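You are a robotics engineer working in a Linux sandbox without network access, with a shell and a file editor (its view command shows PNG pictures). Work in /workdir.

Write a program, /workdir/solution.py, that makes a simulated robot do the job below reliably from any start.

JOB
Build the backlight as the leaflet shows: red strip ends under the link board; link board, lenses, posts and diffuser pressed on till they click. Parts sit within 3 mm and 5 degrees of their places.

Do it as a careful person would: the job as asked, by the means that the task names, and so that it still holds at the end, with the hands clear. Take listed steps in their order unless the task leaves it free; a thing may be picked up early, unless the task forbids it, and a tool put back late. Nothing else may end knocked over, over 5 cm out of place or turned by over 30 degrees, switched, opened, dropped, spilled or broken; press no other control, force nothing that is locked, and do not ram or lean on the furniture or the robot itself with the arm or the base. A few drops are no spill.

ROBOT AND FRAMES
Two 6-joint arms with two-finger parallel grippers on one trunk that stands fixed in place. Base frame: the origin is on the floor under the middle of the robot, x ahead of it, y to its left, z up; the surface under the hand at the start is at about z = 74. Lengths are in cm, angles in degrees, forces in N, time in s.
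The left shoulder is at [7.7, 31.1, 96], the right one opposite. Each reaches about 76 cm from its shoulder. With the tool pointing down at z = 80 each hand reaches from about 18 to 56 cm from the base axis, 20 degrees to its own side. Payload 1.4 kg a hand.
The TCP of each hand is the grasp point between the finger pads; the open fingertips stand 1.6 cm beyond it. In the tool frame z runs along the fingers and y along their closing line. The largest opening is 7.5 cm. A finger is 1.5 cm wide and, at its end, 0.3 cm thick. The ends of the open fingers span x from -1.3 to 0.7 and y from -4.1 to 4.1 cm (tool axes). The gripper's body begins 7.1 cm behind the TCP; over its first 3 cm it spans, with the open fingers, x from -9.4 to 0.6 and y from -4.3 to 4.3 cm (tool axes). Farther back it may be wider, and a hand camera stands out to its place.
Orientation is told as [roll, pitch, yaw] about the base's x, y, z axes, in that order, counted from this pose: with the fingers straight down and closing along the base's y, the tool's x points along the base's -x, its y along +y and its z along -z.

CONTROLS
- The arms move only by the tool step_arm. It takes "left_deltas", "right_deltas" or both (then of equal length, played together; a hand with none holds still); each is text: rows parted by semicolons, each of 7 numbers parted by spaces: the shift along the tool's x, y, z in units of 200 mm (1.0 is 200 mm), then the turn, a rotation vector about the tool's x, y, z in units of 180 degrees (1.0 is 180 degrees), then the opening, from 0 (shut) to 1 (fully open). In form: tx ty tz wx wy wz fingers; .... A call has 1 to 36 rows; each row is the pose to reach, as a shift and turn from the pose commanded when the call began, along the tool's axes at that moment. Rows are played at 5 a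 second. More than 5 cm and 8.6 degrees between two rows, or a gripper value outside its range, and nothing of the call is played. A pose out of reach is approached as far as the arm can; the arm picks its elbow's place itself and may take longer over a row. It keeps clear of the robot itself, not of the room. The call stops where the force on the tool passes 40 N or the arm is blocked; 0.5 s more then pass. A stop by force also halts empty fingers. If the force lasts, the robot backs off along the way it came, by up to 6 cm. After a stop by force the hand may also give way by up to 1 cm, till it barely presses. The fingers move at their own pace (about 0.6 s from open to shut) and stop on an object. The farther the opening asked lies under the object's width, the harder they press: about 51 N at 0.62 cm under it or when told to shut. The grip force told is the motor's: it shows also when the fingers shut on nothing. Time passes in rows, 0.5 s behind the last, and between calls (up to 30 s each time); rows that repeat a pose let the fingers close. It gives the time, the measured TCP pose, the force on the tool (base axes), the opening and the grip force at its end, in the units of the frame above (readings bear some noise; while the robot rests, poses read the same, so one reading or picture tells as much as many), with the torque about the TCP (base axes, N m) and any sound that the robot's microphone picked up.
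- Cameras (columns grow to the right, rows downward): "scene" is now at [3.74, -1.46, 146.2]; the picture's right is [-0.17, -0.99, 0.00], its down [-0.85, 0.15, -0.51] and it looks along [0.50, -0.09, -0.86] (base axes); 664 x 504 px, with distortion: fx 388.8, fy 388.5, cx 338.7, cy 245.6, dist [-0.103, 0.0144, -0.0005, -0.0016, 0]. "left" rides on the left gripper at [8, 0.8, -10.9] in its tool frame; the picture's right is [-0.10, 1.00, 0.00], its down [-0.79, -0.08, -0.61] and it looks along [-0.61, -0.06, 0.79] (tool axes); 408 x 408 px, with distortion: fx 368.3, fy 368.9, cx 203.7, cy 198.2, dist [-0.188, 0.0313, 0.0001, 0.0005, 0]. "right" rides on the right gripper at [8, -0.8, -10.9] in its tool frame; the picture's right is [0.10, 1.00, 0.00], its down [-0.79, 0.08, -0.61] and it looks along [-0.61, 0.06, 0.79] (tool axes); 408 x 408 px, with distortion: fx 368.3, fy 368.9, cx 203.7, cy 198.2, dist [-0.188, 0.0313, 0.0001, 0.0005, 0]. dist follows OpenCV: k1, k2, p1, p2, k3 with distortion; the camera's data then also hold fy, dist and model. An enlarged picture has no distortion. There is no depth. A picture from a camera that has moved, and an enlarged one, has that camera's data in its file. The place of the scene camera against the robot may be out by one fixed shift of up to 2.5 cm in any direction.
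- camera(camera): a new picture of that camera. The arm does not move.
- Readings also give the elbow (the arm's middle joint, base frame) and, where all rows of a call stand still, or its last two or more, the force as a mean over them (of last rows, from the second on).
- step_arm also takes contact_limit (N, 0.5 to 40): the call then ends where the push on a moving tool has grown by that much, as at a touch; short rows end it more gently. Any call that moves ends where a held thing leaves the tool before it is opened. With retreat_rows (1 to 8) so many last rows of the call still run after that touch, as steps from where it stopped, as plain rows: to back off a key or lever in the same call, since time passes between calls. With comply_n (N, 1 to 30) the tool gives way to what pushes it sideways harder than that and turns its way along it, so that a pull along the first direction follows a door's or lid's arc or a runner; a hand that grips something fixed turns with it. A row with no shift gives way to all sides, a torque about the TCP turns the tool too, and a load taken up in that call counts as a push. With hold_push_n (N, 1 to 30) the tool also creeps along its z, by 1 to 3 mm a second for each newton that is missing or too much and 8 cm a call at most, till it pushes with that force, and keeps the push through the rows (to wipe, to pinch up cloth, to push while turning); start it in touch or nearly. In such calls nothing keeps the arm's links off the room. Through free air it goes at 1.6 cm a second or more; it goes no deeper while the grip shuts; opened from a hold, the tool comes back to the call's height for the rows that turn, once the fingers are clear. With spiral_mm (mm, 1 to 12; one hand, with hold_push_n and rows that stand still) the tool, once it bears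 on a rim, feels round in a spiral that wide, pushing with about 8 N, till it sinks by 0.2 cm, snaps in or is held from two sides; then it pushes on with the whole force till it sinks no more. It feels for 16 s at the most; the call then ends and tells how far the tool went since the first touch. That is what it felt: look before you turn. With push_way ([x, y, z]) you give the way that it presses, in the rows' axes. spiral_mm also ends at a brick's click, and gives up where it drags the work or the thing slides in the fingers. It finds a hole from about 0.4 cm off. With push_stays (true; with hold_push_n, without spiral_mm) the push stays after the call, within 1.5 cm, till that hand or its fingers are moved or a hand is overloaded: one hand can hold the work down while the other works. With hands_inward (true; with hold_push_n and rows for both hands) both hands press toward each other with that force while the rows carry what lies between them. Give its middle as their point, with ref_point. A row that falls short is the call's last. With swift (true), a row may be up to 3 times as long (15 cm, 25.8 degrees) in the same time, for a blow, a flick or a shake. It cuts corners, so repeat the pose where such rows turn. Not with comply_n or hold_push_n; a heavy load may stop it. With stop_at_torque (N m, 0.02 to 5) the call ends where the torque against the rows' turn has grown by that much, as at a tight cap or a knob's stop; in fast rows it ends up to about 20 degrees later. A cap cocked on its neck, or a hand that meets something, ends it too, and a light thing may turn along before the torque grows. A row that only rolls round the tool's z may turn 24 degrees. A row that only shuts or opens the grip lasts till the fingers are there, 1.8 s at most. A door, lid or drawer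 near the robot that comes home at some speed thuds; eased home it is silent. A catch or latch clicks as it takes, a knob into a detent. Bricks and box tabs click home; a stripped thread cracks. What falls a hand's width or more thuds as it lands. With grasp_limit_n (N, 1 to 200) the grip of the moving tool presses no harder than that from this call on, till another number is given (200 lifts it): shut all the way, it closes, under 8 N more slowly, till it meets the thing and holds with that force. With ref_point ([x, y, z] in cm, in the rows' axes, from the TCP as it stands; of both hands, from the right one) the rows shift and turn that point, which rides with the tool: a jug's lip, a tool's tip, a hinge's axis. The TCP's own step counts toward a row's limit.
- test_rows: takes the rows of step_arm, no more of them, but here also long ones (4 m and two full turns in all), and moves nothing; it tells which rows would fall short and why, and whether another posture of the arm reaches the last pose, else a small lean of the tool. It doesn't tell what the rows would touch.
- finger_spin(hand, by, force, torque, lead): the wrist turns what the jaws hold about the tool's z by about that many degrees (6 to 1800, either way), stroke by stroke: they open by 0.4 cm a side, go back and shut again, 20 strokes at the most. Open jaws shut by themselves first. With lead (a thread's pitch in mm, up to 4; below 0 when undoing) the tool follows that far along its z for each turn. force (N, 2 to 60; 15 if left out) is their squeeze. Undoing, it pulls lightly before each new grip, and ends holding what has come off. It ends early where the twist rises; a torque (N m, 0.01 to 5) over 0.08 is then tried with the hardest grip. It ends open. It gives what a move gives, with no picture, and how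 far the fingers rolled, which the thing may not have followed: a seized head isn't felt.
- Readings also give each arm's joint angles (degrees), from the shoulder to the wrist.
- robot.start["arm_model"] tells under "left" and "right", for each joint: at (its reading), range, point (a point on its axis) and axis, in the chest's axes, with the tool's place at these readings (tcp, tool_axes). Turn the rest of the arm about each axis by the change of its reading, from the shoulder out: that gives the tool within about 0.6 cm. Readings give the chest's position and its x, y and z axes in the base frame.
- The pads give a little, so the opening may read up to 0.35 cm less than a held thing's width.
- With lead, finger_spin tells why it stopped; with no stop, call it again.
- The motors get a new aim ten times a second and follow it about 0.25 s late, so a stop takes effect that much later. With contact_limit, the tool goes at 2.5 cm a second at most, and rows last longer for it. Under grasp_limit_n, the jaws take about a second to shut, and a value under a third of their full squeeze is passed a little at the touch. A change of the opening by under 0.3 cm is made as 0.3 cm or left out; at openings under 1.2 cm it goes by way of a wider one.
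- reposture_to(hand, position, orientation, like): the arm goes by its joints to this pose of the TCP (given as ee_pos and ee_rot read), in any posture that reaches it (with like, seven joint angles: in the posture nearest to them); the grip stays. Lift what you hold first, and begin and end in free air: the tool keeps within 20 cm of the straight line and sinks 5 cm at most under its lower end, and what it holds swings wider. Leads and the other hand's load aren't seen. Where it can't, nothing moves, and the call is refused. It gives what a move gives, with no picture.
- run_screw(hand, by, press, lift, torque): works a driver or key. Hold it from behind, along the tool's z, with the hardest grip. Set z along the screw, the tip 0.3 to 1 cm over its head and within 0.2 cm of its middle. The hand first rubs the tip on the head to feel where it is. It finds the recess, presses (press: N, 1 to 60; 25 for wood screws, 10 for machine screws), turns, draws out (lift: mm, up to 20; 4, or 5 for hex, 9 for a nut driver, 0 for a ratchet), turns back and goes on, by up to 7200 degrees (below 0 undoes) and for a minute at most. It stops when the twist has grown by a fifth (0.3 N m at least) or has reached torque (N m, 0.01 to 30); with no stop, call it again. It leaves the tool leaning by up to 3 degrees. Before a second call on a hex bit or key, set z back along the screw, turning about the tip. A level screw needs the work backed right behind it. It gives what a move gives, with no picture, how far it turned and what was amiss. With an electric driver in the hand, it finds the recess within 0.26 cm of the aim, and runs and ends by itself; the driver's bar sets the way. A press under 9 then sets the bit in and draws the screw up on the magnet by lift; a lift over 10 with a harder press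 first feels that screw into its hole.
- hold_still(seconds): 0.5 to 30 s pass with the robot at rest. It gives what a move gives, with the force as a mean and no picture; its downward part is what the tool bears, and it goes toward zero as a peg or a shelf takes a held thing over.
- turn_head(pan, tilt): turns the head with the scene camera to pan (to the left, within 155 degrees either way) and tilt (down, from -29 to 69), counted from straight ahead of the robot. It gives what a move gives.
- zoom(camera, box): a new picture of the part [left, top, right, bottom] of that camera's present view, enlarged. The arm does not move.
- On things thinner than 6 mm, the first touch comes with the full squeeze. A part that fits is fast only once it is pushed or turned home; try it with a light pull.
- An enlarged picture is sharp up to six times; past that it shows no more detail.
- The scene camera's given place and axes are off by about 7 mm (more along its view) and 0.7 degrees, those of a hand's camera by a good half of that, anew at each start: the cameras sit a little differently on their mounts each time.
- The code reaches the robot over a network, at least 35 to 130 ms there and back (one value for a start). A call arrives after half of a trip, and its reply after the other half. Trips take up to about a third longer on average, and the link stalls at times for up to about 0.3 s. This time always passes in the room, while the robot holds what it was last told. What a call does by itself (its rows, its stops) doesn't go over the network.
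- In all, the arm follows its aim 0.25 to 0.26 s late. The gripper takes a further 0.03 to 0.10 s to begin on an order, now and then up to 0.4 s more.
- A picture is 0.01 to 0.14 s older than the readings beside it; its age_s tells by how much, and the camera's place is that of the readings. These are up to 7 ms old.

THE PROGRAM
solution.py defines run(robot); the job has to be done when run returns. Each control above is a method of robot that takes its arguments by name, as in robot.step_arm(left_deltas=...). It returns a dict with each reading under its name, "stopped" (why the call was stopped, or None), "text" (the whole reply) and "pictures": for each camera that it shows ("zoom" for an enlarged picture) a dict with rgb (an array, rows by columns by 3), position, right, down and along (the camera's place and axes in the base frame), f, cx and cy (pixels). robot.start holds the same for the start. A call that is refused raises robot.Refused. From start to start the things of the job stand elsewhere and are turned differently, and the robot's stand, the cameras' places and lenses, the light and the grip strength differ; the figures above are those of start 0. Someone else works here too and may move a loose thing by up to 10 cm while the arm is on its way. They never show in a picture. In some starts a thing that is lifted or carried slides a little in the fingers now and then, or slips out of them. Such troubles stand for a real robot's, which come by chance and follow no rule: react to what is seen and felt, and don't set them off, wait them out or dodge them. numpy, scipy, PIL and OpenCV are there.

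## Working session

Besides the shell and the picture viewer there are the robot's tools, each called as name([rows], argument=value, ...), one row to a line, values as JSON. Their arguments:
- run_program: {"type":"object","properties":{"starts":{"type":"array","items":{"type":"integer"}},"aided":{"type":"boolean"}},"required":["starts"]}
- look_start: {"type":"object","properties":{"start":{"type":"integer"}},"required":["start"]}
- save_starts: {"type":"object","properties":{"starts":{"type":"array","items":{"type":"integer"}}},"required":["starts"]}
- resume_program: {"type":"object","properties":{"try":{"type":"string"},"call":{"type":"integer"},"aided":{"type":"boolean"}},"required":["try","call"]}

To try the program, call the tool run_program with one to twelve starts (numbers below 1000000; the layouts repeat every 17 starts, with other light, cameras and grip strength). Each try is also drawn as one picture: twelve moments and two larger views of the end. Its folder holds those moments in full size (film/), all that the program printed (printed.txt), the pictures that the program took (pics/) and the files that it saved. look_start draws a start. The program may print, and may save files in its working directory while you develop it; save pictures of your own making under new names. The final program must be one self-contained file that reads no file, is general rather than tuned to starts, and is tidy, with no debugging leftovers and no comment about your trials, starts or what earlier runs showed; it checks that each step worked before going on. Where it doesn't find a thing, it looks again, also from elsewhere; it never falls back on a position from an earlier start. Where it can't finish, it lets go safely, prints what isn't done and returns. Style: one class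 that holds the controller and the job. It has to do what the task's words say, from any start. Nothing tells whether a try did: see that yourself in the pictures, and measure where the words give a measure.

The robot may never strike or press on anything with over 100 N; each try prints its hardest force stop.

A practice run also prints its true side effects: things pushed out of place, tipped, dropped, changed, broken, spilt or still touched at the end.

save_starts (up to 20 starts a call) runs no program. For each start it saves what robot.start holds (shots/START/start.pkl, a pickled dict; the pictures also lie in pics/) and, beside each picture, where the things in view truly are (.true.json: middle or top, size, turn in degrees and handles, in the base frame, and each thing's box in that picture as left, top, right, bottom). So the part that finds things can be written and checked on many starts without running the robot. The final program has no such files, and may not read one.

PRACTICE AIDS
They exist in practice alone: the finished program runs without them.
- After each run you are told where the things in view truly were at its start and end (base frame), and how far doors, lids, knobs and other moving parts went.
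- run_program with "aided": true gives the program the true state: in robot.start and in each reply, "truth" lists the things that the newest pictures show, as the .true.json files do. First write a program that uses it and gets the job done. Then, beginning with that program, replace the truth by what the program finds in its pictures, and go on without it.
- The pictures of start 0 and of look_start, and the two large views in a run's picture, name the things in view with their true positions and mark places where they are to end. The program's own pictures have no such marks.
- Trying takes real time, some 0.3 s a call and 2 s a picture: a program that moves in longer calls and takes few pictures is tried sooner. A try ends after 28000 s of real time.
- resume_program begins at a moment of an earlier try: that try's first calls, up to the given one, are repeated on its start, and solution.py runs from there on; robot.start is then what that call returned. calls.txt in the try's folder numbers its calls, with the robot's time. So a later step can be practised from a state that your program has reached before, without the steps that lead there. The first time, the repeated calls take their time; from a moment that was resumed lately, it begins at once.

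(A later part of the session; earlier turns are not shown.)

View /tmp/a.png

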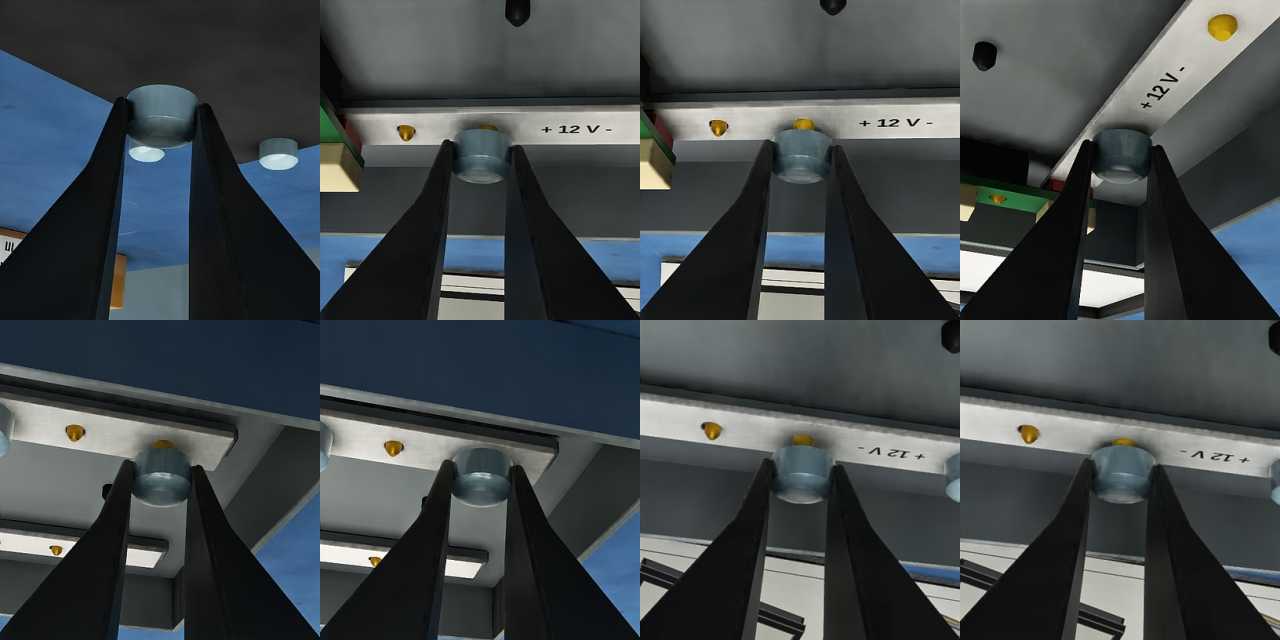

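```bash
cd /workdir; wc -l src/* dev/*; cat src/p1*; cat src/p2*
```

```text
   466 src/p1_geom.py
   309 src/p2_models.py
   381 src/p3_base.py
   257 src/p4_find.py
   125 src/p5_plan.py
   246 src/p6_handle.py
    98 src/p7_job.py
     9 dev/a1.py
    37 dev/a2.py
    13 dev/a3.py
    20 dev/a4.py
    47 dev/a5.py
    46 dev/a6.py
    17 dev/a7.py
    18 dev/a8.py
    17 dev/a9.py
    21 dev/b1.py
    12 dev/b2.py
    31 dev/b3.py
    12 dev/c1.py
    20 dev/c2.py
     8 dev/c3.py
     3 dev/cond.sh
    10 dev/d1.py
    25 dev/d2.py
    37 dev/d3.py
     6 dev/d4.py
     9 dev/d5.py
     9 dev/d6.py
    15 dev/d7.py
     9 dev/d8.py
     2 dev/devhead.py
    68 dev/devlib.py
    53 dev/devlib_old.py
    26 dev/e1.py
    27 dev/e2.py
    72 dev/e3.py
    28 dev/e4.py
    34 dev/e5.py
    47 dev/e6.py
    17 dev/e7.py
    11 dev/ed.py
    51 dev/fitpar.py
    18 dev/k0.py
    17 dev/kin0.py
    19 dev/land.py
     3 dev/lg.sh
    32 dev/lib0.py
    52 dev/lib1.py
    11 dev/m1.py
    13 dev/m2.py
     8 dev/m3.py
     2 dev/mk.sh
    64 dev/mock.py
     1 dev/mockall.sh
    52 dev/models.py
    22 dev/mont.py
    23 dev/off.py
     0 dev/par.json
     8 dev/pv.py
    11 dev/r1.py
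     6 dev/r2.py
    34 dev/rp.py
    20 dev/story.py
    21 dev/t1.py
    32 dev/t2.py
    23 dev/t3.py
    14 dev/t4.py
    28 dev/t5.py
    11 dev/top.py
    42 dev/v0.py
  3356 total
"""Builds the backlight of the leaflet with two soft arms and three cameras.

Lengths are in cm, angles in degrees, forces in N; a pose is a 4 x 4 matrix.
"""
import functools
import itertools
from types import SimpleNamespace as Record

import cv2
import numpy as np
from scipy.optimize import linprog
from scipy.spatial.transform import Rotation

cv2.setNumThreads(1)

# ---------------------------------------------------------------- geometry

X, Y, Z = np.eye(3)
DOWN = np.diag([-1.0, 1.0, -1.0])


def spin(vector):
    """Rotation matrix of a rotation vector in degrees."""
    return cv2.Rodrigues(np.radians(np.asarray(vector, float)))[0]


def spin_of(matrix):
    return Rotation.from_matrix(matrix[:3, :3]).as_rotvec(degrees=True)


def pose(place=(0, 0, 0), axes=np.eye(3)):
    matrix = np.eye(4)
    matrix[:3, :3], matrix[:3, 3] = axes, place
    return matrix


def inverse(matrix):
    return pose(-matrix[:3, 3] @ matrix[:3, :3], matrix[:3, :3].T)


def carry(matrix, points):
    return np.asarray(points, float) @ matrix[:3, :3].T + matrix[:3, 3]


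def carry_each(matrices, points):
    return points @ np.swapaxes(matrices[..., :3, :3], -1, -2) + matrices[..., None, :3, 3]


def nudged(matrix, twist):
    """The pose shifted, and turned about its own origin, along its parent's axes."""
    return pose(matrix[:3, 3] + twist[:3], spin(twist[3:]) @ matrix[:3, :3])


def twist_to(goal, start):
    return np.r_[goal[:3, 3] - start[:3, 3], spin_of(goal @ inverse(start))]


def shifted(matrices, shifts):
    moved = np.array(matrices)
    moved[..., :3, 3] += shifts
    return moved


def norm(vectors):
    return np.linalg.norm(vectors, axis=-1)


def unit(vectors):
    return vectors / (norm(vectors)[..., None] + 1e-12)


def angle(a, b):
    return np.degrees(np.arccos(np.clip(unit(a) @ unit(b), -1, 1)))


def heading(vector):
    return np.degrees(np.arctan2(vector[1], vector[0]))


def swing(a, b):
    """The smallest rotation that takes direction a to direction b."""
    return spin(unit(np.cross(a, b) + 1e-9 * X) * angle(a, b))


def twist_columns(axes, origin, point):
    """Shift of a point and turn, for one degree about each of the axes (rows)."""
    return np.hstack([np.radians(np.cross(axes, point - origin)), axes]).T


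# ---------------------------------------------------------------- the arms

SIDE = {"left": -1, "right": 1}
JOINT_LOW = np.array([-148, -88, 17, -88, 2, -118.0])
JOINT_HIGH = np.array([173, 118, 175, 88, 178, 118.0])
UPPER_ARM, FOREARM, WRIST, HAND = 26.4, np.array([24.5, 0, 6]), 7.4, np.array([-4.4, 0, -16.63])


def shoulder(hand):
    return np.array([6.0, -30.0 * SIDE[hand], 96.0])


def linkage(hand, joints):
    """A point on each joint's axis, the axes, and the tool's pose."""
    side = SIDE[hand]
    base = spin(side * joints[0] * Z)
    upper = base @ spin(joints[1] * Y)
    fore = upper @ spin((joints[2] - 90) * Y)
    wrist = fore @ spin((joints[3] - 90) * Y)
    tool = wrist @ spin(side * (90 - joints[4]) * X) @ spin(-side * joints[5] * Z)
    points = np.cumsum([shoulder(hand), 2 * base[:, 0], UPPER_ARM * upper[:, 2], fore @ FOREARM,
                        -WRIST * wrist[:, 2], np.zeros(3)], axis=0)
    axes = np.array([side * Z, base[:, 1], base[:, 1], base[:, 1], -side * wrist[:, 0], -side * tool[:, 2]])
    return points, axes, pose(points[-1] + tool @ HAND, tool @ DOWN)


def forward(hand, joints):
    return linkage(hand, joints)[2]


def solve_joints(hand, tools):
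    """Joint angles for one tool pose or many; out of reach the elbow comes out under its limit."""
    side = SIDE[hand]
    axes = tools[..., :3, :3] @ DOWN
    x, y, z = np.moveaxis(tools[..., :3, 3] - axes @ HAND - shoulder(hand), -1, 0)
    azimuth = np.arctan2(y, x)
    cos, sin = np.cos(azimuth)[..., None], np.sin(azimuth)[..., None]
    ahead = cos * axes[..., 0, :] + sin * axes[..., 1, :]
    across = cos * axes[..., 1, :] - sin * axes[..., 0, :]
    pitch = np.arctan2(ahead[..., 2], axes[..., 2, 2])
    lean = -np.arcsin(np.clip(across[..., 2], -1, 1))
    roll = np.arctan2(across[..., 0], across[..., 1])
    out, up = np.hypot(x, y) - 2 + WRIST * np.sin(pitch), z + WRIST * np.cos(pitch)
    fore = norm(FOREARM)
    bend = np.arccos(np.clip((out ** 2 + up ** 2 - UPPER_ARM ** 2 - fore ** 2) / (2 * UPPER_ARM * fore), -1, 1))
    second = np.arctan2(out, up) - np.arctan2(fore * np.sin(bend), UPPER_ARM + fore * np.cos(bend))
    third = bend + np.arctan2(FOREARM[2], FOREARM[0])
    return np.degrees(np.stack([side * azimuth, second, third, pitch + np.pi - second - third,
                                np.pi / 2 - side * lean, -side * roll], axis=-1))


def joint_margin(joints):
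    return np.minimum(joints - JOINT_LOW, JOINT_HIGH - joints).min(axis=-1)


def weight_torques(hand, joints):
    """Rough torque of the arm's own weight about each joint, in N m."""
    points, axes, tool = linkage(hand, joints)
    middles = [*(points[1:4] + points[2:5]) / 2, tool[:3, 3] - 11 * tool[:3, 2]]
    torques = np.zeros(6)
    for middle, mass, joints_above in zip(middles, (1.5, 1.0, 0.4, 0.8), (2, 3, 4, 6)):
        arms = np.cross(middle - points[:joints_above], -Z)
        torques[:joints_above] += 0.0981 * mass * (arms * axes[:joints_above]).sum(axis=1)
    return torques


# ---------------------------------------------------------------- shapes

# How the logarithm of red, green and blue grows outward across a solid's outline.
ANY, DARK, BLACK, LIGHT = (0, 0, 0), (0.58, 0.58, 0.58), (-0.1, 0.4, 0.9), (-0.9, -0.4, 0)
YELLOW, RED, GREEN = (-0.5, -0.3, 0.8), (-0.8, 0.5, 0.3), (0.6, -1.0, 0.35)


def solid(lower, upper, shade=None, creases=False, shortest=0.0, step=0.3):
    """A convex body between two rings of corners, with sample points on its edges.

    Without a shade it only hides what lies behind it.
    """
    lower, upper = np.array(lower, float), np.array(upper, float)
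    count = len(lower)
    middle = (lower.mean(axis=0) + upper.mean(axis=0)) / 2
    next_lower, next_upper = np.roll(lower, -1, axis=0), np.roll(upper, -1, axis=0)
    normals = unit(np.vstack([np.cross(next_upper - lower, upper - next_lower)]
                             + [np.cross(ring[1] - ring[0], ring[2] - ring[1]) for ring in (lower, upper)]))
    anchors = np.vstack([lower, lower[0], upper[0]])
    normals *= np.sign(((anchors - middle) * normals).sum(axis=1))[:, None]
    rows = []
    for i in range(count if shade else 0):
        for a, b, face, sharp in ((lower[i], next_lower[i], count, creases),
                                  (upper[i], next_upper[i], count + 1, creases),
                                  (lower[i], upper[i], (i - 1) % count, creases and count == 4)):
            length = norm(b - a)
            pieces = int(length / step + 0.987) if length > shortest else 0
            for k in range(pieces):
                rows.append([*(a + (b - a) * (k + 0.5) / pieces), *((b - a) / length),
                             *normals[i], *normals[face], *shade, sharp])
    corners = np.vstack([lower, upper])
    return Record(edges=np.array(rows).reshape(-1, 16), normals=normals, offsets=(corners @ normals.T).max(axis=0),
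                  corners=corners, middle=middle, radius=norm(corners - middle).max())


def box(xs, ys, zs, *style, **options):
    rings = [[(xs[i], ys[j], z) for i, j in ((0, 0), (1, 0), (1, 1), (0, 1))] for z in zs]
    return solid(*rings, *style, **options)


def cone(x, y, zs, radii, *style, sides=14, **options):
    turns = np.arange(sides) * 2 * np.pi / sides
    rings = [np.c_[x + r * np.cos(turns), y + r * np.sin(turns), np.full(sides, z)] for z, r in zip(zs, radii)]
    return solid(*rings, *style, **options)


def span(middle, half):
    return middle - half, middle + half


def shape(solids):
    """Solids taken together: their edges and corners, points all over them, their middle and their reach."""
    edges, corners = np.vstack([s.edges for s in solids]), np.vstack([s.corners for s in solids])
    points = np.vstack([corners, edges[:, :3], edges[::3, :3] * (0.5, 0.5, 1)])
    return Record(solids=solids, edges=edges, corners=corners, points=points, middle=corners.mean(axis=0),
                  radius=norm(corners).max())


def hidden_by(body, eye, points):
    """Which points the solids of a shape hide from the eye (all in the shape's frame)."""
    sights = eye - points
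    lengths = norm(sights)
    sights = sights / lengths[:, None]
    hidden = np.zeros(len(points), bool)
    for piece in body.solids:
        near = np.flatnonzero(norm(np.cross(piece.middle - points, sights)) < piece.radius)
        if not len(near):
            continue
        room = piece.offsets - 0.012 - points[near] @ piece.normals.T
        rate = sights[near] @ piece.normals.T
        rate[abs(rate) < 1e-9] = 1e-9
        enter = np.where(rate < 0, room / rate, 0).max(axis=1)
        leave = np.where(rate > 0, room / rate, lengths[near, None]).min(axis=1)
        hidden[near] |= leave > np.maximum(enter, 0)
    return hidden


# ---------------------------------------------------------------- pictures

def prepare(picture):
    """A picture with its lens data, and the logarithm of its colours for finding edges."""
    axes = np.array([picture["right"], picture["down"], picture["along"]], float).T
    u, _, v = np.linalg.svd(axes)
    rgb = np.asarray(picture["rgb"], np.float32)
    smooth = cv2.GaussianBlur(rgb, (0, 0), 0.6) + 40
    seen = np.pad(np.ones(np.array(rgb.shape[:2]) - 8, bool), 4)
    return Record(rgb=rgb, smooth=smooth, tone=np.log(smooth), seen=seen, told=pose(picture["position"], u @ v),
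                  focal=np.array([picture["f"], picture.get("fy", picture["f"])]),
                  centre=np.array([picture["cx"], picture["cy"]]), size=np.array(rgb.shape[1::-1]),
                  dist=np.array(picture.get("dist", np.zeros(5)), float))


def project(picture, points):
    """Pixels of points given in the camera's frame."""
    limit = 1.2 if picture.dist.any() else 8
    flat = np.clip(points[..., :2] / np.maximum(points[..., 2:], 0.1), -limit, limit)
    x, y = flat[..., 0], flat[..., 1]
    k1, k2, p1, p2, _ = picture.dist
    r2 = x * x + y * y
    gain = 1 + k1 * r2 + k2 * r2 * r2
    bent = np.stack([x * gain + 2 * p1 * x * y + p2 * (r2 + 2 * x * x),
                     y * gain + p1 * (r2 + 2 * y * y) + 2 * p2 * x * y], axis=-1)
    return bent * picture.focal + picture.centre


def inside(picture, pixels):
    columns, rows = np.moveaxis(np.clip(pixels, 0, picture.size - 1).astype(int), -1, 0)
    return picture.seen[rows, columns]


def paint(mask, picture, body, where, swell=0):
    """Marks the pixels that a shape covers; where is its pose in the camera's frame."""
    for piece in body.solids:
        corners = carry(where, piece.corners)
        hull = cv2.convexHull(np.rint(project(picture, corners)).astype(np.int32))
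        if corners[:, 2].max() > 0:
            cv2.fillConvexPoly(mask, hull, 1)
            cv2.polylines(mask, [hull], True, 1, 2 * int(swell) + 1)
    return mask


def disc(diameter):
    return cv2.getStructuringElement(cv2.MORPH_ELLIPSE, (int(diameter) | 1,) * 2)


def sample(image, pixels):
    return cv2.remap(image, pixels.astype(np.float32), None, cv2.INTER_LINEAR, borderMode=cv2.BORDER_REPLICATE)


def outline(picture, camera, body, where, screens):
    """The visible edge points of a shape: pixels, outward normals, shades, and their motion per twist."""
    eye = carry(inverse(where), camera[:3, 3])
    edges = body.edges
    sight = unit(eye - edges[:, :3])
    first, second = (sight * edges[:, 6:9]).sum(axis=1), (sight * edges[:, 9:12]).sum(axis=1)
    rim = (first > 0) != (second > 0)
    index = np.flatnonzero(rim | ((np.minimum(first, second) > 0.2) & (edges[:, 15] > 0)))
    view = inverse(camera)
    index = index[inside(picture, project(picture, carry(view @ where, edges[index, :3])))]
    for screen, place in [(body, where), *screens]:
        back = inverse(place)
        index = index[~hidden_by(screen, carry(back, camera[:3, 3]), carry(back @ where, edges[index, :3]))]
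    edges, rim = edges[index], rim[index]
    points = carry(where, edges[:, :3])
    pixels = project(picture, carry(view, points))
    slope = np.stack([project(picture, carry(view, points + 0.01 * axis)) - pixels for axis in (X, Y, Z)], -1) * 100
    tangent = unit(np.einsum("nij,nj->ni", slope, edges[:, 3:6] @ where[:3, :3].T))
    normal = tangent[:, ::-1] * (1, -1)
    outward = np.einsum("nij,nj->ni", slope, (edges[:, 6:9] + edges[:, 9:12]) @ where[:3, :3].T)
    normal *= np.where((normal * outward).sum(axis=1) < 0, -1, 1)[:, None]
    turning = np.radians(np.cross((points - where[:3, 3])[:, None], slope))
    return Record(index=index, pixels=pixels, normal=normal, rim=rim, shade=edges[:, 12:15] * rim[:, None],
                  motion=np.concatenate([slope, turning], axis=2))


def rough_match(picture, line, spread):
    """Best twist on a lattice over the likely ones, and the spread that the lattice leaves."""
    pick = np.unique(np.linspace(0, len(line.pixels) - 1, 140).astype(int))
    pixels, normal, shade, motion = line.pixels[pick], line.normal[pick], line.shade[pick], line.motion[pick]
    root = np.linalg.cholesky(spread + 1e-10 * np.eye(6))
    power, ways = np.linalg.eigh(root.T @ np.einsum("nij,nik->jk", motion, motion) @ root / len(pick))
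    reach, ways = np.sqrt(np.maximum(power, 1e-9)), root @ ways
    step = 1.5
    while np.prod(2 * (3 * reach / step + 0.3).astype(int) + 1.0) > 14000:
        step *= 1.15
    counts = (3 * reach / step + 0.3).astype(int)
    lattice = np.stack(np.meshgrid(*[np.arange(-n, n + 1) * step / r for n, r in zip(counts, reach)]), -1).reshape(-1, 6)
< truncated lines 396-575 >
... + 0.35), (0.245, 0.245), YELLOW))
        solids += [cone(x, side * RIB_Y, (RIB_TOP, RIB_TOP + 0.4), (0.2, 0.19), YELLOW) for x in STRIP_PINS]
    return shape(solids + [cone(x, 0, (PAN_FLOOR, PAN_FLOOR + 0.4), (0.255, 0.255), DARK) for x in POST_PINS])


def strip_shape():
    return shape([box(span(0, 11.5), span(0, 0.9), (0, STRIP_TOP), LIGHT, shortest=1, step=0.45),
                  box((-11.4, -10.12), span(0, 0.77), (STRIP_TOP, 0.7), RED)]
                 + [hole(x, 0, STRIP_TOP, 0.26) for x in STRIP_PINS]
                 + [cone(x, 0, (STRIP_TOP, STRIP_TOP + 0.11), (0.275, 0.275), YELLOW) for x in LEDS])


def board_shape():
    return shape([box(span(0, 0.8), span(0, 5.1), (0, 0.3), GREEN, shortest=1)]
                 + [box(span(0, 0.785), span(y, 0.85), (0.3, 1.08), LIGHT, creases=True) for y in (-4.18, 0, 4.18)]
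                 + [hole(0, y, 0.3, 0.29) for y in (-SOCKET_Y, SOCKET_Y)])


def lens_shape():
    return shape([cone(0, 0, (0, 0.82), (0.9, 0.9), ANY, creases=True, sides=32),
                  cone(0, 0, (0.82, 1.05), (0.87, 0.5), sides=12)])


def post_shape():
    return shape([cone(0, 0, (0, 1.22), (0.65, 0.65), LIGHT, sides=24, step=0.15),
                  cone(0, 0, (1.22, 2.7), (0.45, 0.16), LIGHT, step=0.15)])


def diffuser_shape():
    return shape([box(span(0, 12.74), span(0, 7.74), (1.09, 1.1), LIGHT, step=0.7), box(span(0, 13), span(0, 8), (0.9, 1.09))]
                 + [box(xs, ys, (0, 2), DARK, shortest=5, step=0.7) for xs, ys in frame_sides(27.8, 17.8, 1.16)])


def finger_shape(side):
    """One finger, with the origin on the tool's z axis when it is shut."""
    def ring(z, back, thickness, front=0.67):
        return [(front, 0, z), (front, side * thickness, z), (back, side * 0.6 * thickness, z), (back, 0, z)]
    end = solid(ring(-0.8, -2.43, 0.68), ring(FINGER_TIP, -0.5, 0.27), DARK, step=0.12)
    end.edges = end.edges[end.edges[:, 2] > -0.7]
    return shape([end, solid(ring(-7.5, -8, 3.7, 0.75), ring(-0.7, -2.5, 0.75, 0.75))])


RACK = [(span(-9.6, 0.6), span(0, 5)), (span(9.6, 0.6), span(0, 5)), (span(0, 9), span(0, 0.4))]
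SHAPES = {"pan": pan_shape(), "strip": strip_shape(), "board": board_shape(), "lens": lens_shape(),
          "post": post_shape(), "diffuser": diffuser_shape(),
          "mat": shape([box(span(0, 12.5), span(0, 7.5), (0, MAT_TOP), BLACK, shortest=5, step=0.7)]),
          "rack": shape([box(*bar, (0, top), YELLOW, shortest=1.3, step=0.45) for bar, top in zip(RACK, (1.2, 1.2, 0.4))])}
COUNT = {"pan": 1, "diffuser": 1, "mat": 1, "rack": 1, "strip": 2, "board": 1, "lens": 8, "post": 3}
# The larger things as seen from above: at what height, and which colours fill which rectangles.
PATTERNS = {"pan": (2, [("light", [(span(0, 13.2), span(0, 8.2))])]),
            "diffuser": (1.3, [("white", [(span(0, 12.6), span(0, 7.6))])]),
            "mat": (0.6, [("dark", [(span(0, 12.5), span(0, 7.5))])]),
            "rack": (0.9, [("wood", RACK)]),
            "strip": (0.2, [("white", [((-10, 11.5), span(0, 0.8))]), ("red", [(span(-10.75, 0.6), span(0, 0.7))])]),
            "board": (0.3, [("green", [(span(0, 0.7), span(y, 1.1)) for y in (-2.1, 2.1)])])}
FINGERS = {side: finger_shape(side) for side in (1, -1)}
PALM = shape([box((-9.4, 1.2), span(0, 12), (-10, -6.3))])
GRIPPER = shape([box((-10, 1.2), span(0, 6.4), (-25, -6.6)), box((1, 10), span(0, 3), (-14, -9))])
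LIMBS = [shape([box(span(0, 5.5), span(0, 5.5), (-5, length + 5))]) for length in (UPPER_ARM, norm(FOREARM), WRIST)]
PAN_MOUTH = shape([box(span(0, 13.5), span(0, 8.5), (PAN_TOP - 0.01, PAN_TOP))])
PLATE = shape([box((-17, 14.6), span(0, 42), (88, 91))])


def seats():
    """The leaflet's steps: each part's kind and its place in the pan's frame."""
    steps = [("strip", (0, side * RIB_Y, RIB_TOP)) for side in (1, -1)] + [("board", (SOCKET_X, 0, SOCKET_TOP))]
    steps += [("lens", (x, side * RIB_Y, RIB_TOP + STRIP_TOP)) for side in (1, -1) for x in LEDS]
    steps += [("post", (x, 0, PAN_FLOOR)) for x in POST_PINS] + [("diffuser", (0, 0, PAN_TOP - 0.9))]
    return [Record(kind=kind, local=pose(place), thing=None) for kind, place in steps]


@functools.lru_cache(maxsize=None)
def turns(step):
    return np.array([pose(axes=spin(degrees * Z)) for degrees in range(0, 360, step)])


SYMMETRY = {"strip": turns(360), "board": turns(180), "diffuser": turns(180), "lens": turns(15), "post": turns(15)}
ROUND = {"lens": (0.9, 0.82, 1.05), "post": (0.65, 1.22, 2.7)}    # radius, height of the cylinder, whole height
# From what tilt a part that is let go falls safely upright, onto its side, or upside down.
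SAFE_TILT = {"strip": (45, 0, 0), "board": (42, 15, 0), "diffuser": (5, 0, 0), "lens": (36, 10, 10), "post": (24, 13, 0)}


# ---------------------------------------------------------------- heights

CELL, MAP_CORNER, MAP_SIZE = 0.2, np.array([0.0, -90.0]), np.array([480, 900])


def cell_of(points):
    return np.clip(np.rint((points[..., :2] - MAP_CORNER) / CELL).astype(int), 0, MAP_SIZE - 1)


def height_at(heights, points):
    cells = cell_of(points)
    return heights[cells[..., 0], cells[..., 1]]


def stamp(heights, body, where, margin=0.1):
    """Raises a map of heights to the top of a shape."""
    for piece in body.solids:
        corners = carry(where, piece.corners)
        low, high = cell_of(corners.min(axis=0) - margin), cell_of(corners.max(axis=0) + margin) + 1
        normals = piece.normals @ where[:3, :3].T
        spots = MAP_CORNER + CELL * np.moveaxis(np.mgrid[low[0]:high[0], low[1]:high[1]], 0, -1)
        room = piece.offsets + normals @ where[:3, 3] + margin * norm(normals[:, :2]) - spots @ normals[:, :2].T
        rise = np.where(abs(normals[:, 2]) < 1e-6, 1e-6, normals[:, 2])
        top = np.minimum((room / rise)[..., rise > 0].min(axis=-1), corners[:, 2].max())
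        patch = heights[low[0]:high[0], low[1]:high[1]]
        patch[:] = np.where(top >= (room / rise)[..., rise < 0].max(axis=-1), np.maximum(patch, top), patch)
    return heights


def clearance(heights, tools, points):
    """How far points that ride with each tool pose stay above the heights."""
    spots = carry_each(tools, points)
    return (spots[..., 2] - height_at(heights, spots)).min(axis=-1)


def beds(kind, places, heights):
    """How high a part would lie at each place, lengthwise along its x; infinite where it would not lie safely."""
    width, length = np.sort(abs(SHAPES[kind].corners[:, :2]).max(axis=0)) + 1.4
    xs = np.arange(-length, length, CELL if kind == "strip" else 0.6)
    under = np.array([height_at(heights, carry_each(places, xs[:, None] * X + y * Y))
                      for y in np.linspace(-width, width, int(2 * width) + 1)])
    level = under.max(axis=(0, 2))
    borne = under > level[:, None] - 0.08
    if kind == "strip":    # it may bridge two edges
        safe = np.all([borne[..., abs(xs - end) < 3].any(axis=2) for end in (-7.3, 7.3)], axis=(0, 1))
    else:
        safe = borne.all(axis=(0, 2)) & (abs(abs(level - TABLE - MAT_TOP / 2) - MAT_TOP / 2) < 0.1)
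    return np.where(safe & (level < TABLE + PAN_TOP + 0.2), level, np.inf)


def settle(body, where, heights):
    """Lowers a shape onto the heights and lets it tip, with its middle kept over one spot."""
    for _ in range(3):
        middle = carry(where, body.middle)
        points = carry(where, body.points) - middle
        needs = height_at(heights, middle + points) - points[:, 2]
        level, *slope = linprog((1, 0, 0), -np.c_[np.ones(len(points)), points[:, :2]], -needs,
                                bounds=[(None, None), (-0.3, 0.3), (-0.3, 0.3)]).x
        axes = swing(Z, np.array([-slope[0], -slope[1], 1])) @ where[:3, :3]
        where = pose((*middle[:2], level) - axes @ body.middle, axes)
        if norm(slope) < 0.15:
            break
    return where


# ---------------------------------------------------------------- grasps

@functools.lru_cache(maxsize=None)
def finger_points(opening, closed=None):
    """Points round both fingers, with room to spare that grows away from their tips."""
    points = []
    for back in (0, 0.3, 0.7, 1.2, 1.8, 2.4, 3.3, 4.3, 5.5, 7, 8.7):
        spare = 0.1 * back
        outer = opening / 2 + np.interp(back, (0, 2.4, 8.7), (0.35, 0.85, 3.0)) + spare
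        points += [(x, side * y, FINGER_TIP - back) for side in (1, -1)
                   for x in np.linspace(0.67 + spare, -0.5 - 0.8 * back - spare, 4)
                   for y in np.linspace((closed or opening) / 2 + 0.15, outer, 3)]
    return np.array(points)


BODY_POINTS = np.array([*itertools.product(np.linspace(-10, 1.2, 9), np.linspace(-5, 5, 9), (-6.6,)),
                        *itertools.product(np.linspace(2, 9.8, 5), np.linspace(-2.8, 2.8, 5), (-9.2, -12.8)),
                        *itertools.product((-10, -4, 1.2), (-6.4, 0, 6.4), (-10, -13, -16, -19, -22))])


def hand_points(opening, closed=None):
    return np.vstack([finger_points(opening, closed), BODY_POINTS])


def hits_plate(tools, points):
    """Whether points that ride with each tool pose come near the plate that the arms stand on."""
    x, y, z = np.moveaxis(carry_each(tools, points), -1, 0)
    spare = np.where((points[:, 0] > 1.5) & (points[:, 2] < -9), 0.8, 2.3)    # the camera may come nearer than the rest
    return ((x < 14.6 + spare) & (abs(y) < 43.5) & (abs(z - 89.7) < 2 + spare)).any(axis=-1)


def leaning_pad(lean):
    """A tool that closes along y and leans about it, with the lowest part of its pads at the origin."""
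    axes = spin(-lean * Y) @ DOWN
    mix = np.stack(np.meshgrid(np.linspace(0, 1, 41), np.linspace(0, 1, 41)), -1).reshape(-1, 2, 1)
    flat = ((PAD[0] + mix[:, 0] * (PAD[1] - PAD[0])) * (1 - mix[:, 1])
            + (PAD[3] + mix[:, 0] * (PAD[2] - PAD[3])) * mix[:, 1])
    spots = np.insert(flat, 1, 0, axis=1) @ axes.T
    lowest = spots[:, 2].min()
    return pose((-np.average(spots[:, 0], weights=np.maximum(lowest + 0.5 - spots[:, 2], 0)), 0, -lowest), axes)


LEANING_PADS = np.array([leaning_pad(lean) for lean in range(-48, 79, 6)])


def handles(kind, where):
    """Where a part can be pinched, in its own frame.

    Each handle is the point for the lowest part of the pads, the closing line, the way
    up, the width, how far above the point the pads may stay, and a cost.
    """
    up = where[2, :3]
    if kind in ROUND:
        radius, height, whole = ROUND[kind]
        level = unit(np.cross(up, Z) + 1e-6 * X)
        if abs(up[2]) > 0.7:
            point, up = (0.17 * Z, Z) if up[2] > 0 else ((height + 0.05) * Z, -Z)
            return [(point, spin(degrees * Z) @ level, up, 2 * radius, 0.22, 0) for degrees in range(0, 180, 15)]
        side = np.cross(Z, level)
        return [(height / 2 * Z - (radius - 0.17) * up, level, up, 2 * radius, 0.18, 0),
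                (whole / 2 * Z - (radius - 0.17) * side, Z, side, whole, 0.1, 5)]
    if kind == "strip":
        return ([((x, 0, -0.37), Y, Z, 1.8, 0.4, (x / 4) ** 2) for x in np.arange(-7.5, 8, 1.5)]
                + [((-10.76, y, 0.27), X, Z, 1.28, 0.06, 8 + 4 * abs(y)) for y in (0, -0.35, 0.35)])
    if kind == "board":
        side = X * np.sign(up[0] + 1e-6)
        return [handle for y in (0, -4.18, 4.18) for handle in
                [((0, y, 0.15), X, Z, 1.6, 0.25, abs(y)), ((0, y, 0.55) - 0.6 * side, Z, side, 1.1, 0.25, 2 + abs(y))]
                + [((x, y, 0.4), Y, Z, 1.72, 0.12, 3 + abs(y) + 4 * abs(x)) for x in (0, -0.35, 0.35)]]
    return ([((x, y, 1.25), Y, Z, 1.16, 0.2, abs(x) / 3) for x in (0, -4, 4, -8, 8) for y in (-8.32, 8.32)]
            + [((x, y, 1.25), X, Z, 1.16, 0.2, 2 + abs(y) / 3) for y in (0, -4, 4) for x in (-13.32, 13.32)])


def grasps(kind, where, heights):
    """All tool poses that can pinch a part among the heights round it."""
    found, all_heights = [], stamp(heights.copy(), SHAPES[kind], where)
    for point, line, up, width, slack, cost in handles(kind, where):
        slant = abs(where[2, :3] @ line)
        if slant > 0.3:
            continue
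        tools = np.concatenate([where @ pose(point, np.array([np.cross(way, up), way, up]).T) @ LEANING_PADS
                                for way in (line, -line)])
        tools = tools[(tools[:, 2, 2] < -0.6) & (clearance(all_heights, tools, BODY_POINTS) > 0.3)]
        for extra, aside, squeeze in ((1.4, 0, 0), (0.8, 0, 1), (0.45, 0, 3), (0.6, 0.3, 6), (0.6, -0.3, 6)):
            moved = shifted(tools, aside * where[:3, :3] @ np.cross(line, up))
            rises = np.maximum(0.02 - clearance(heights, moved, finger_points(width + extra, width)), 0)
            fits = rises <= slack
            found += [Record(hold=inverse(where) @ shifted(tool, rise * Z), width=width, opening=width + extra,
                             cost=cost + squeeze + 3 * rise + 6 * slant, thin=rise > 0.25)
                      for tool, rise in zip(moved[fits], rises[fits])]
            tools = tools[~fits]
    return found


def poises(kind, hold, opening):
    """Ways to set a held part down at the origin, lengthwise along x: the tool's pose, the part's pose at rest, a cost."""
    body, found = SHAPES[kind], []
    for lean in range(-36, 49, 6):
        part = pose(axes=spin(-lean * Y) @ DOWN) @ inverse(hold)
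        up = part[2, :3]
        stable = [Z, unit(up * (1, kind in ROUND, 0) + 1e-6 * X), -Z]
        for flips, (way, limit) in enumerate(zip(stable, SAFE_TILT[kind])):
            tilt = angle(up, way)
            if tilt >= limit:
                continue
            corners = carry(part, body.corners)
            foot = corners[corners[:, 2].argmin()]
            rest = pose(foot, swing(part[:3, :3] @ way, Z)) @ pose(-foot) @ part
            lowest = min(foot[2], carry(part @ hold, hand_points(opening))[:, 2].min() - 0.03)
            rest[2, 3] += lowest - carry(rest, body.corners)[:, 2].min()
            middle = carry(rest, body.middle)
            fall = carry(part, body.middle)[2] - middle[2]
            if fall < 0.75:
                lengthwise = heading(rest[:3, int(kind == "board")])
                origin = pose(axes=spin(-lengthwise * Z)) @ pose((-middle[0], -middle[1], -lowest))
                found.append(Record(tool=origin @ part @ hold, rest=origin @ rest, flips=flips,
                                    cost=16 * flips + 3 * (tilt / limit) ** 2 + 6 * max(fall, 0)))
    return sorted(found, key=lambda poise: poise.cost)


def strain(hand, joints, tools):
    """A cost for each posture: infinite out of reach, high near a joint's limit or at a steep lean."""
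    margin = joint_margin(joints)
    cost = (np.degrees(np.arccos(np.clip(-tools[..., 2, 2], -1, 1))) / 22) ** 2 + (joints[..., 5] / 90) ** 2
    cost += 12 / np.maximum(margin + 1, 0.1) + (np.maximum(joints[..., 0] - 50, 0) / 12) ** 2
    cost += (np.maximum(58 - joints[..., 2], 0) / 18) ** 2    # a stretched arm is hard to set finely
    return np.where((margin > 1.5) & (joints[..., 0] < 75) & (SIDE[hand] * tools[..., 1, 3] < 24), cost, np.inf)
```

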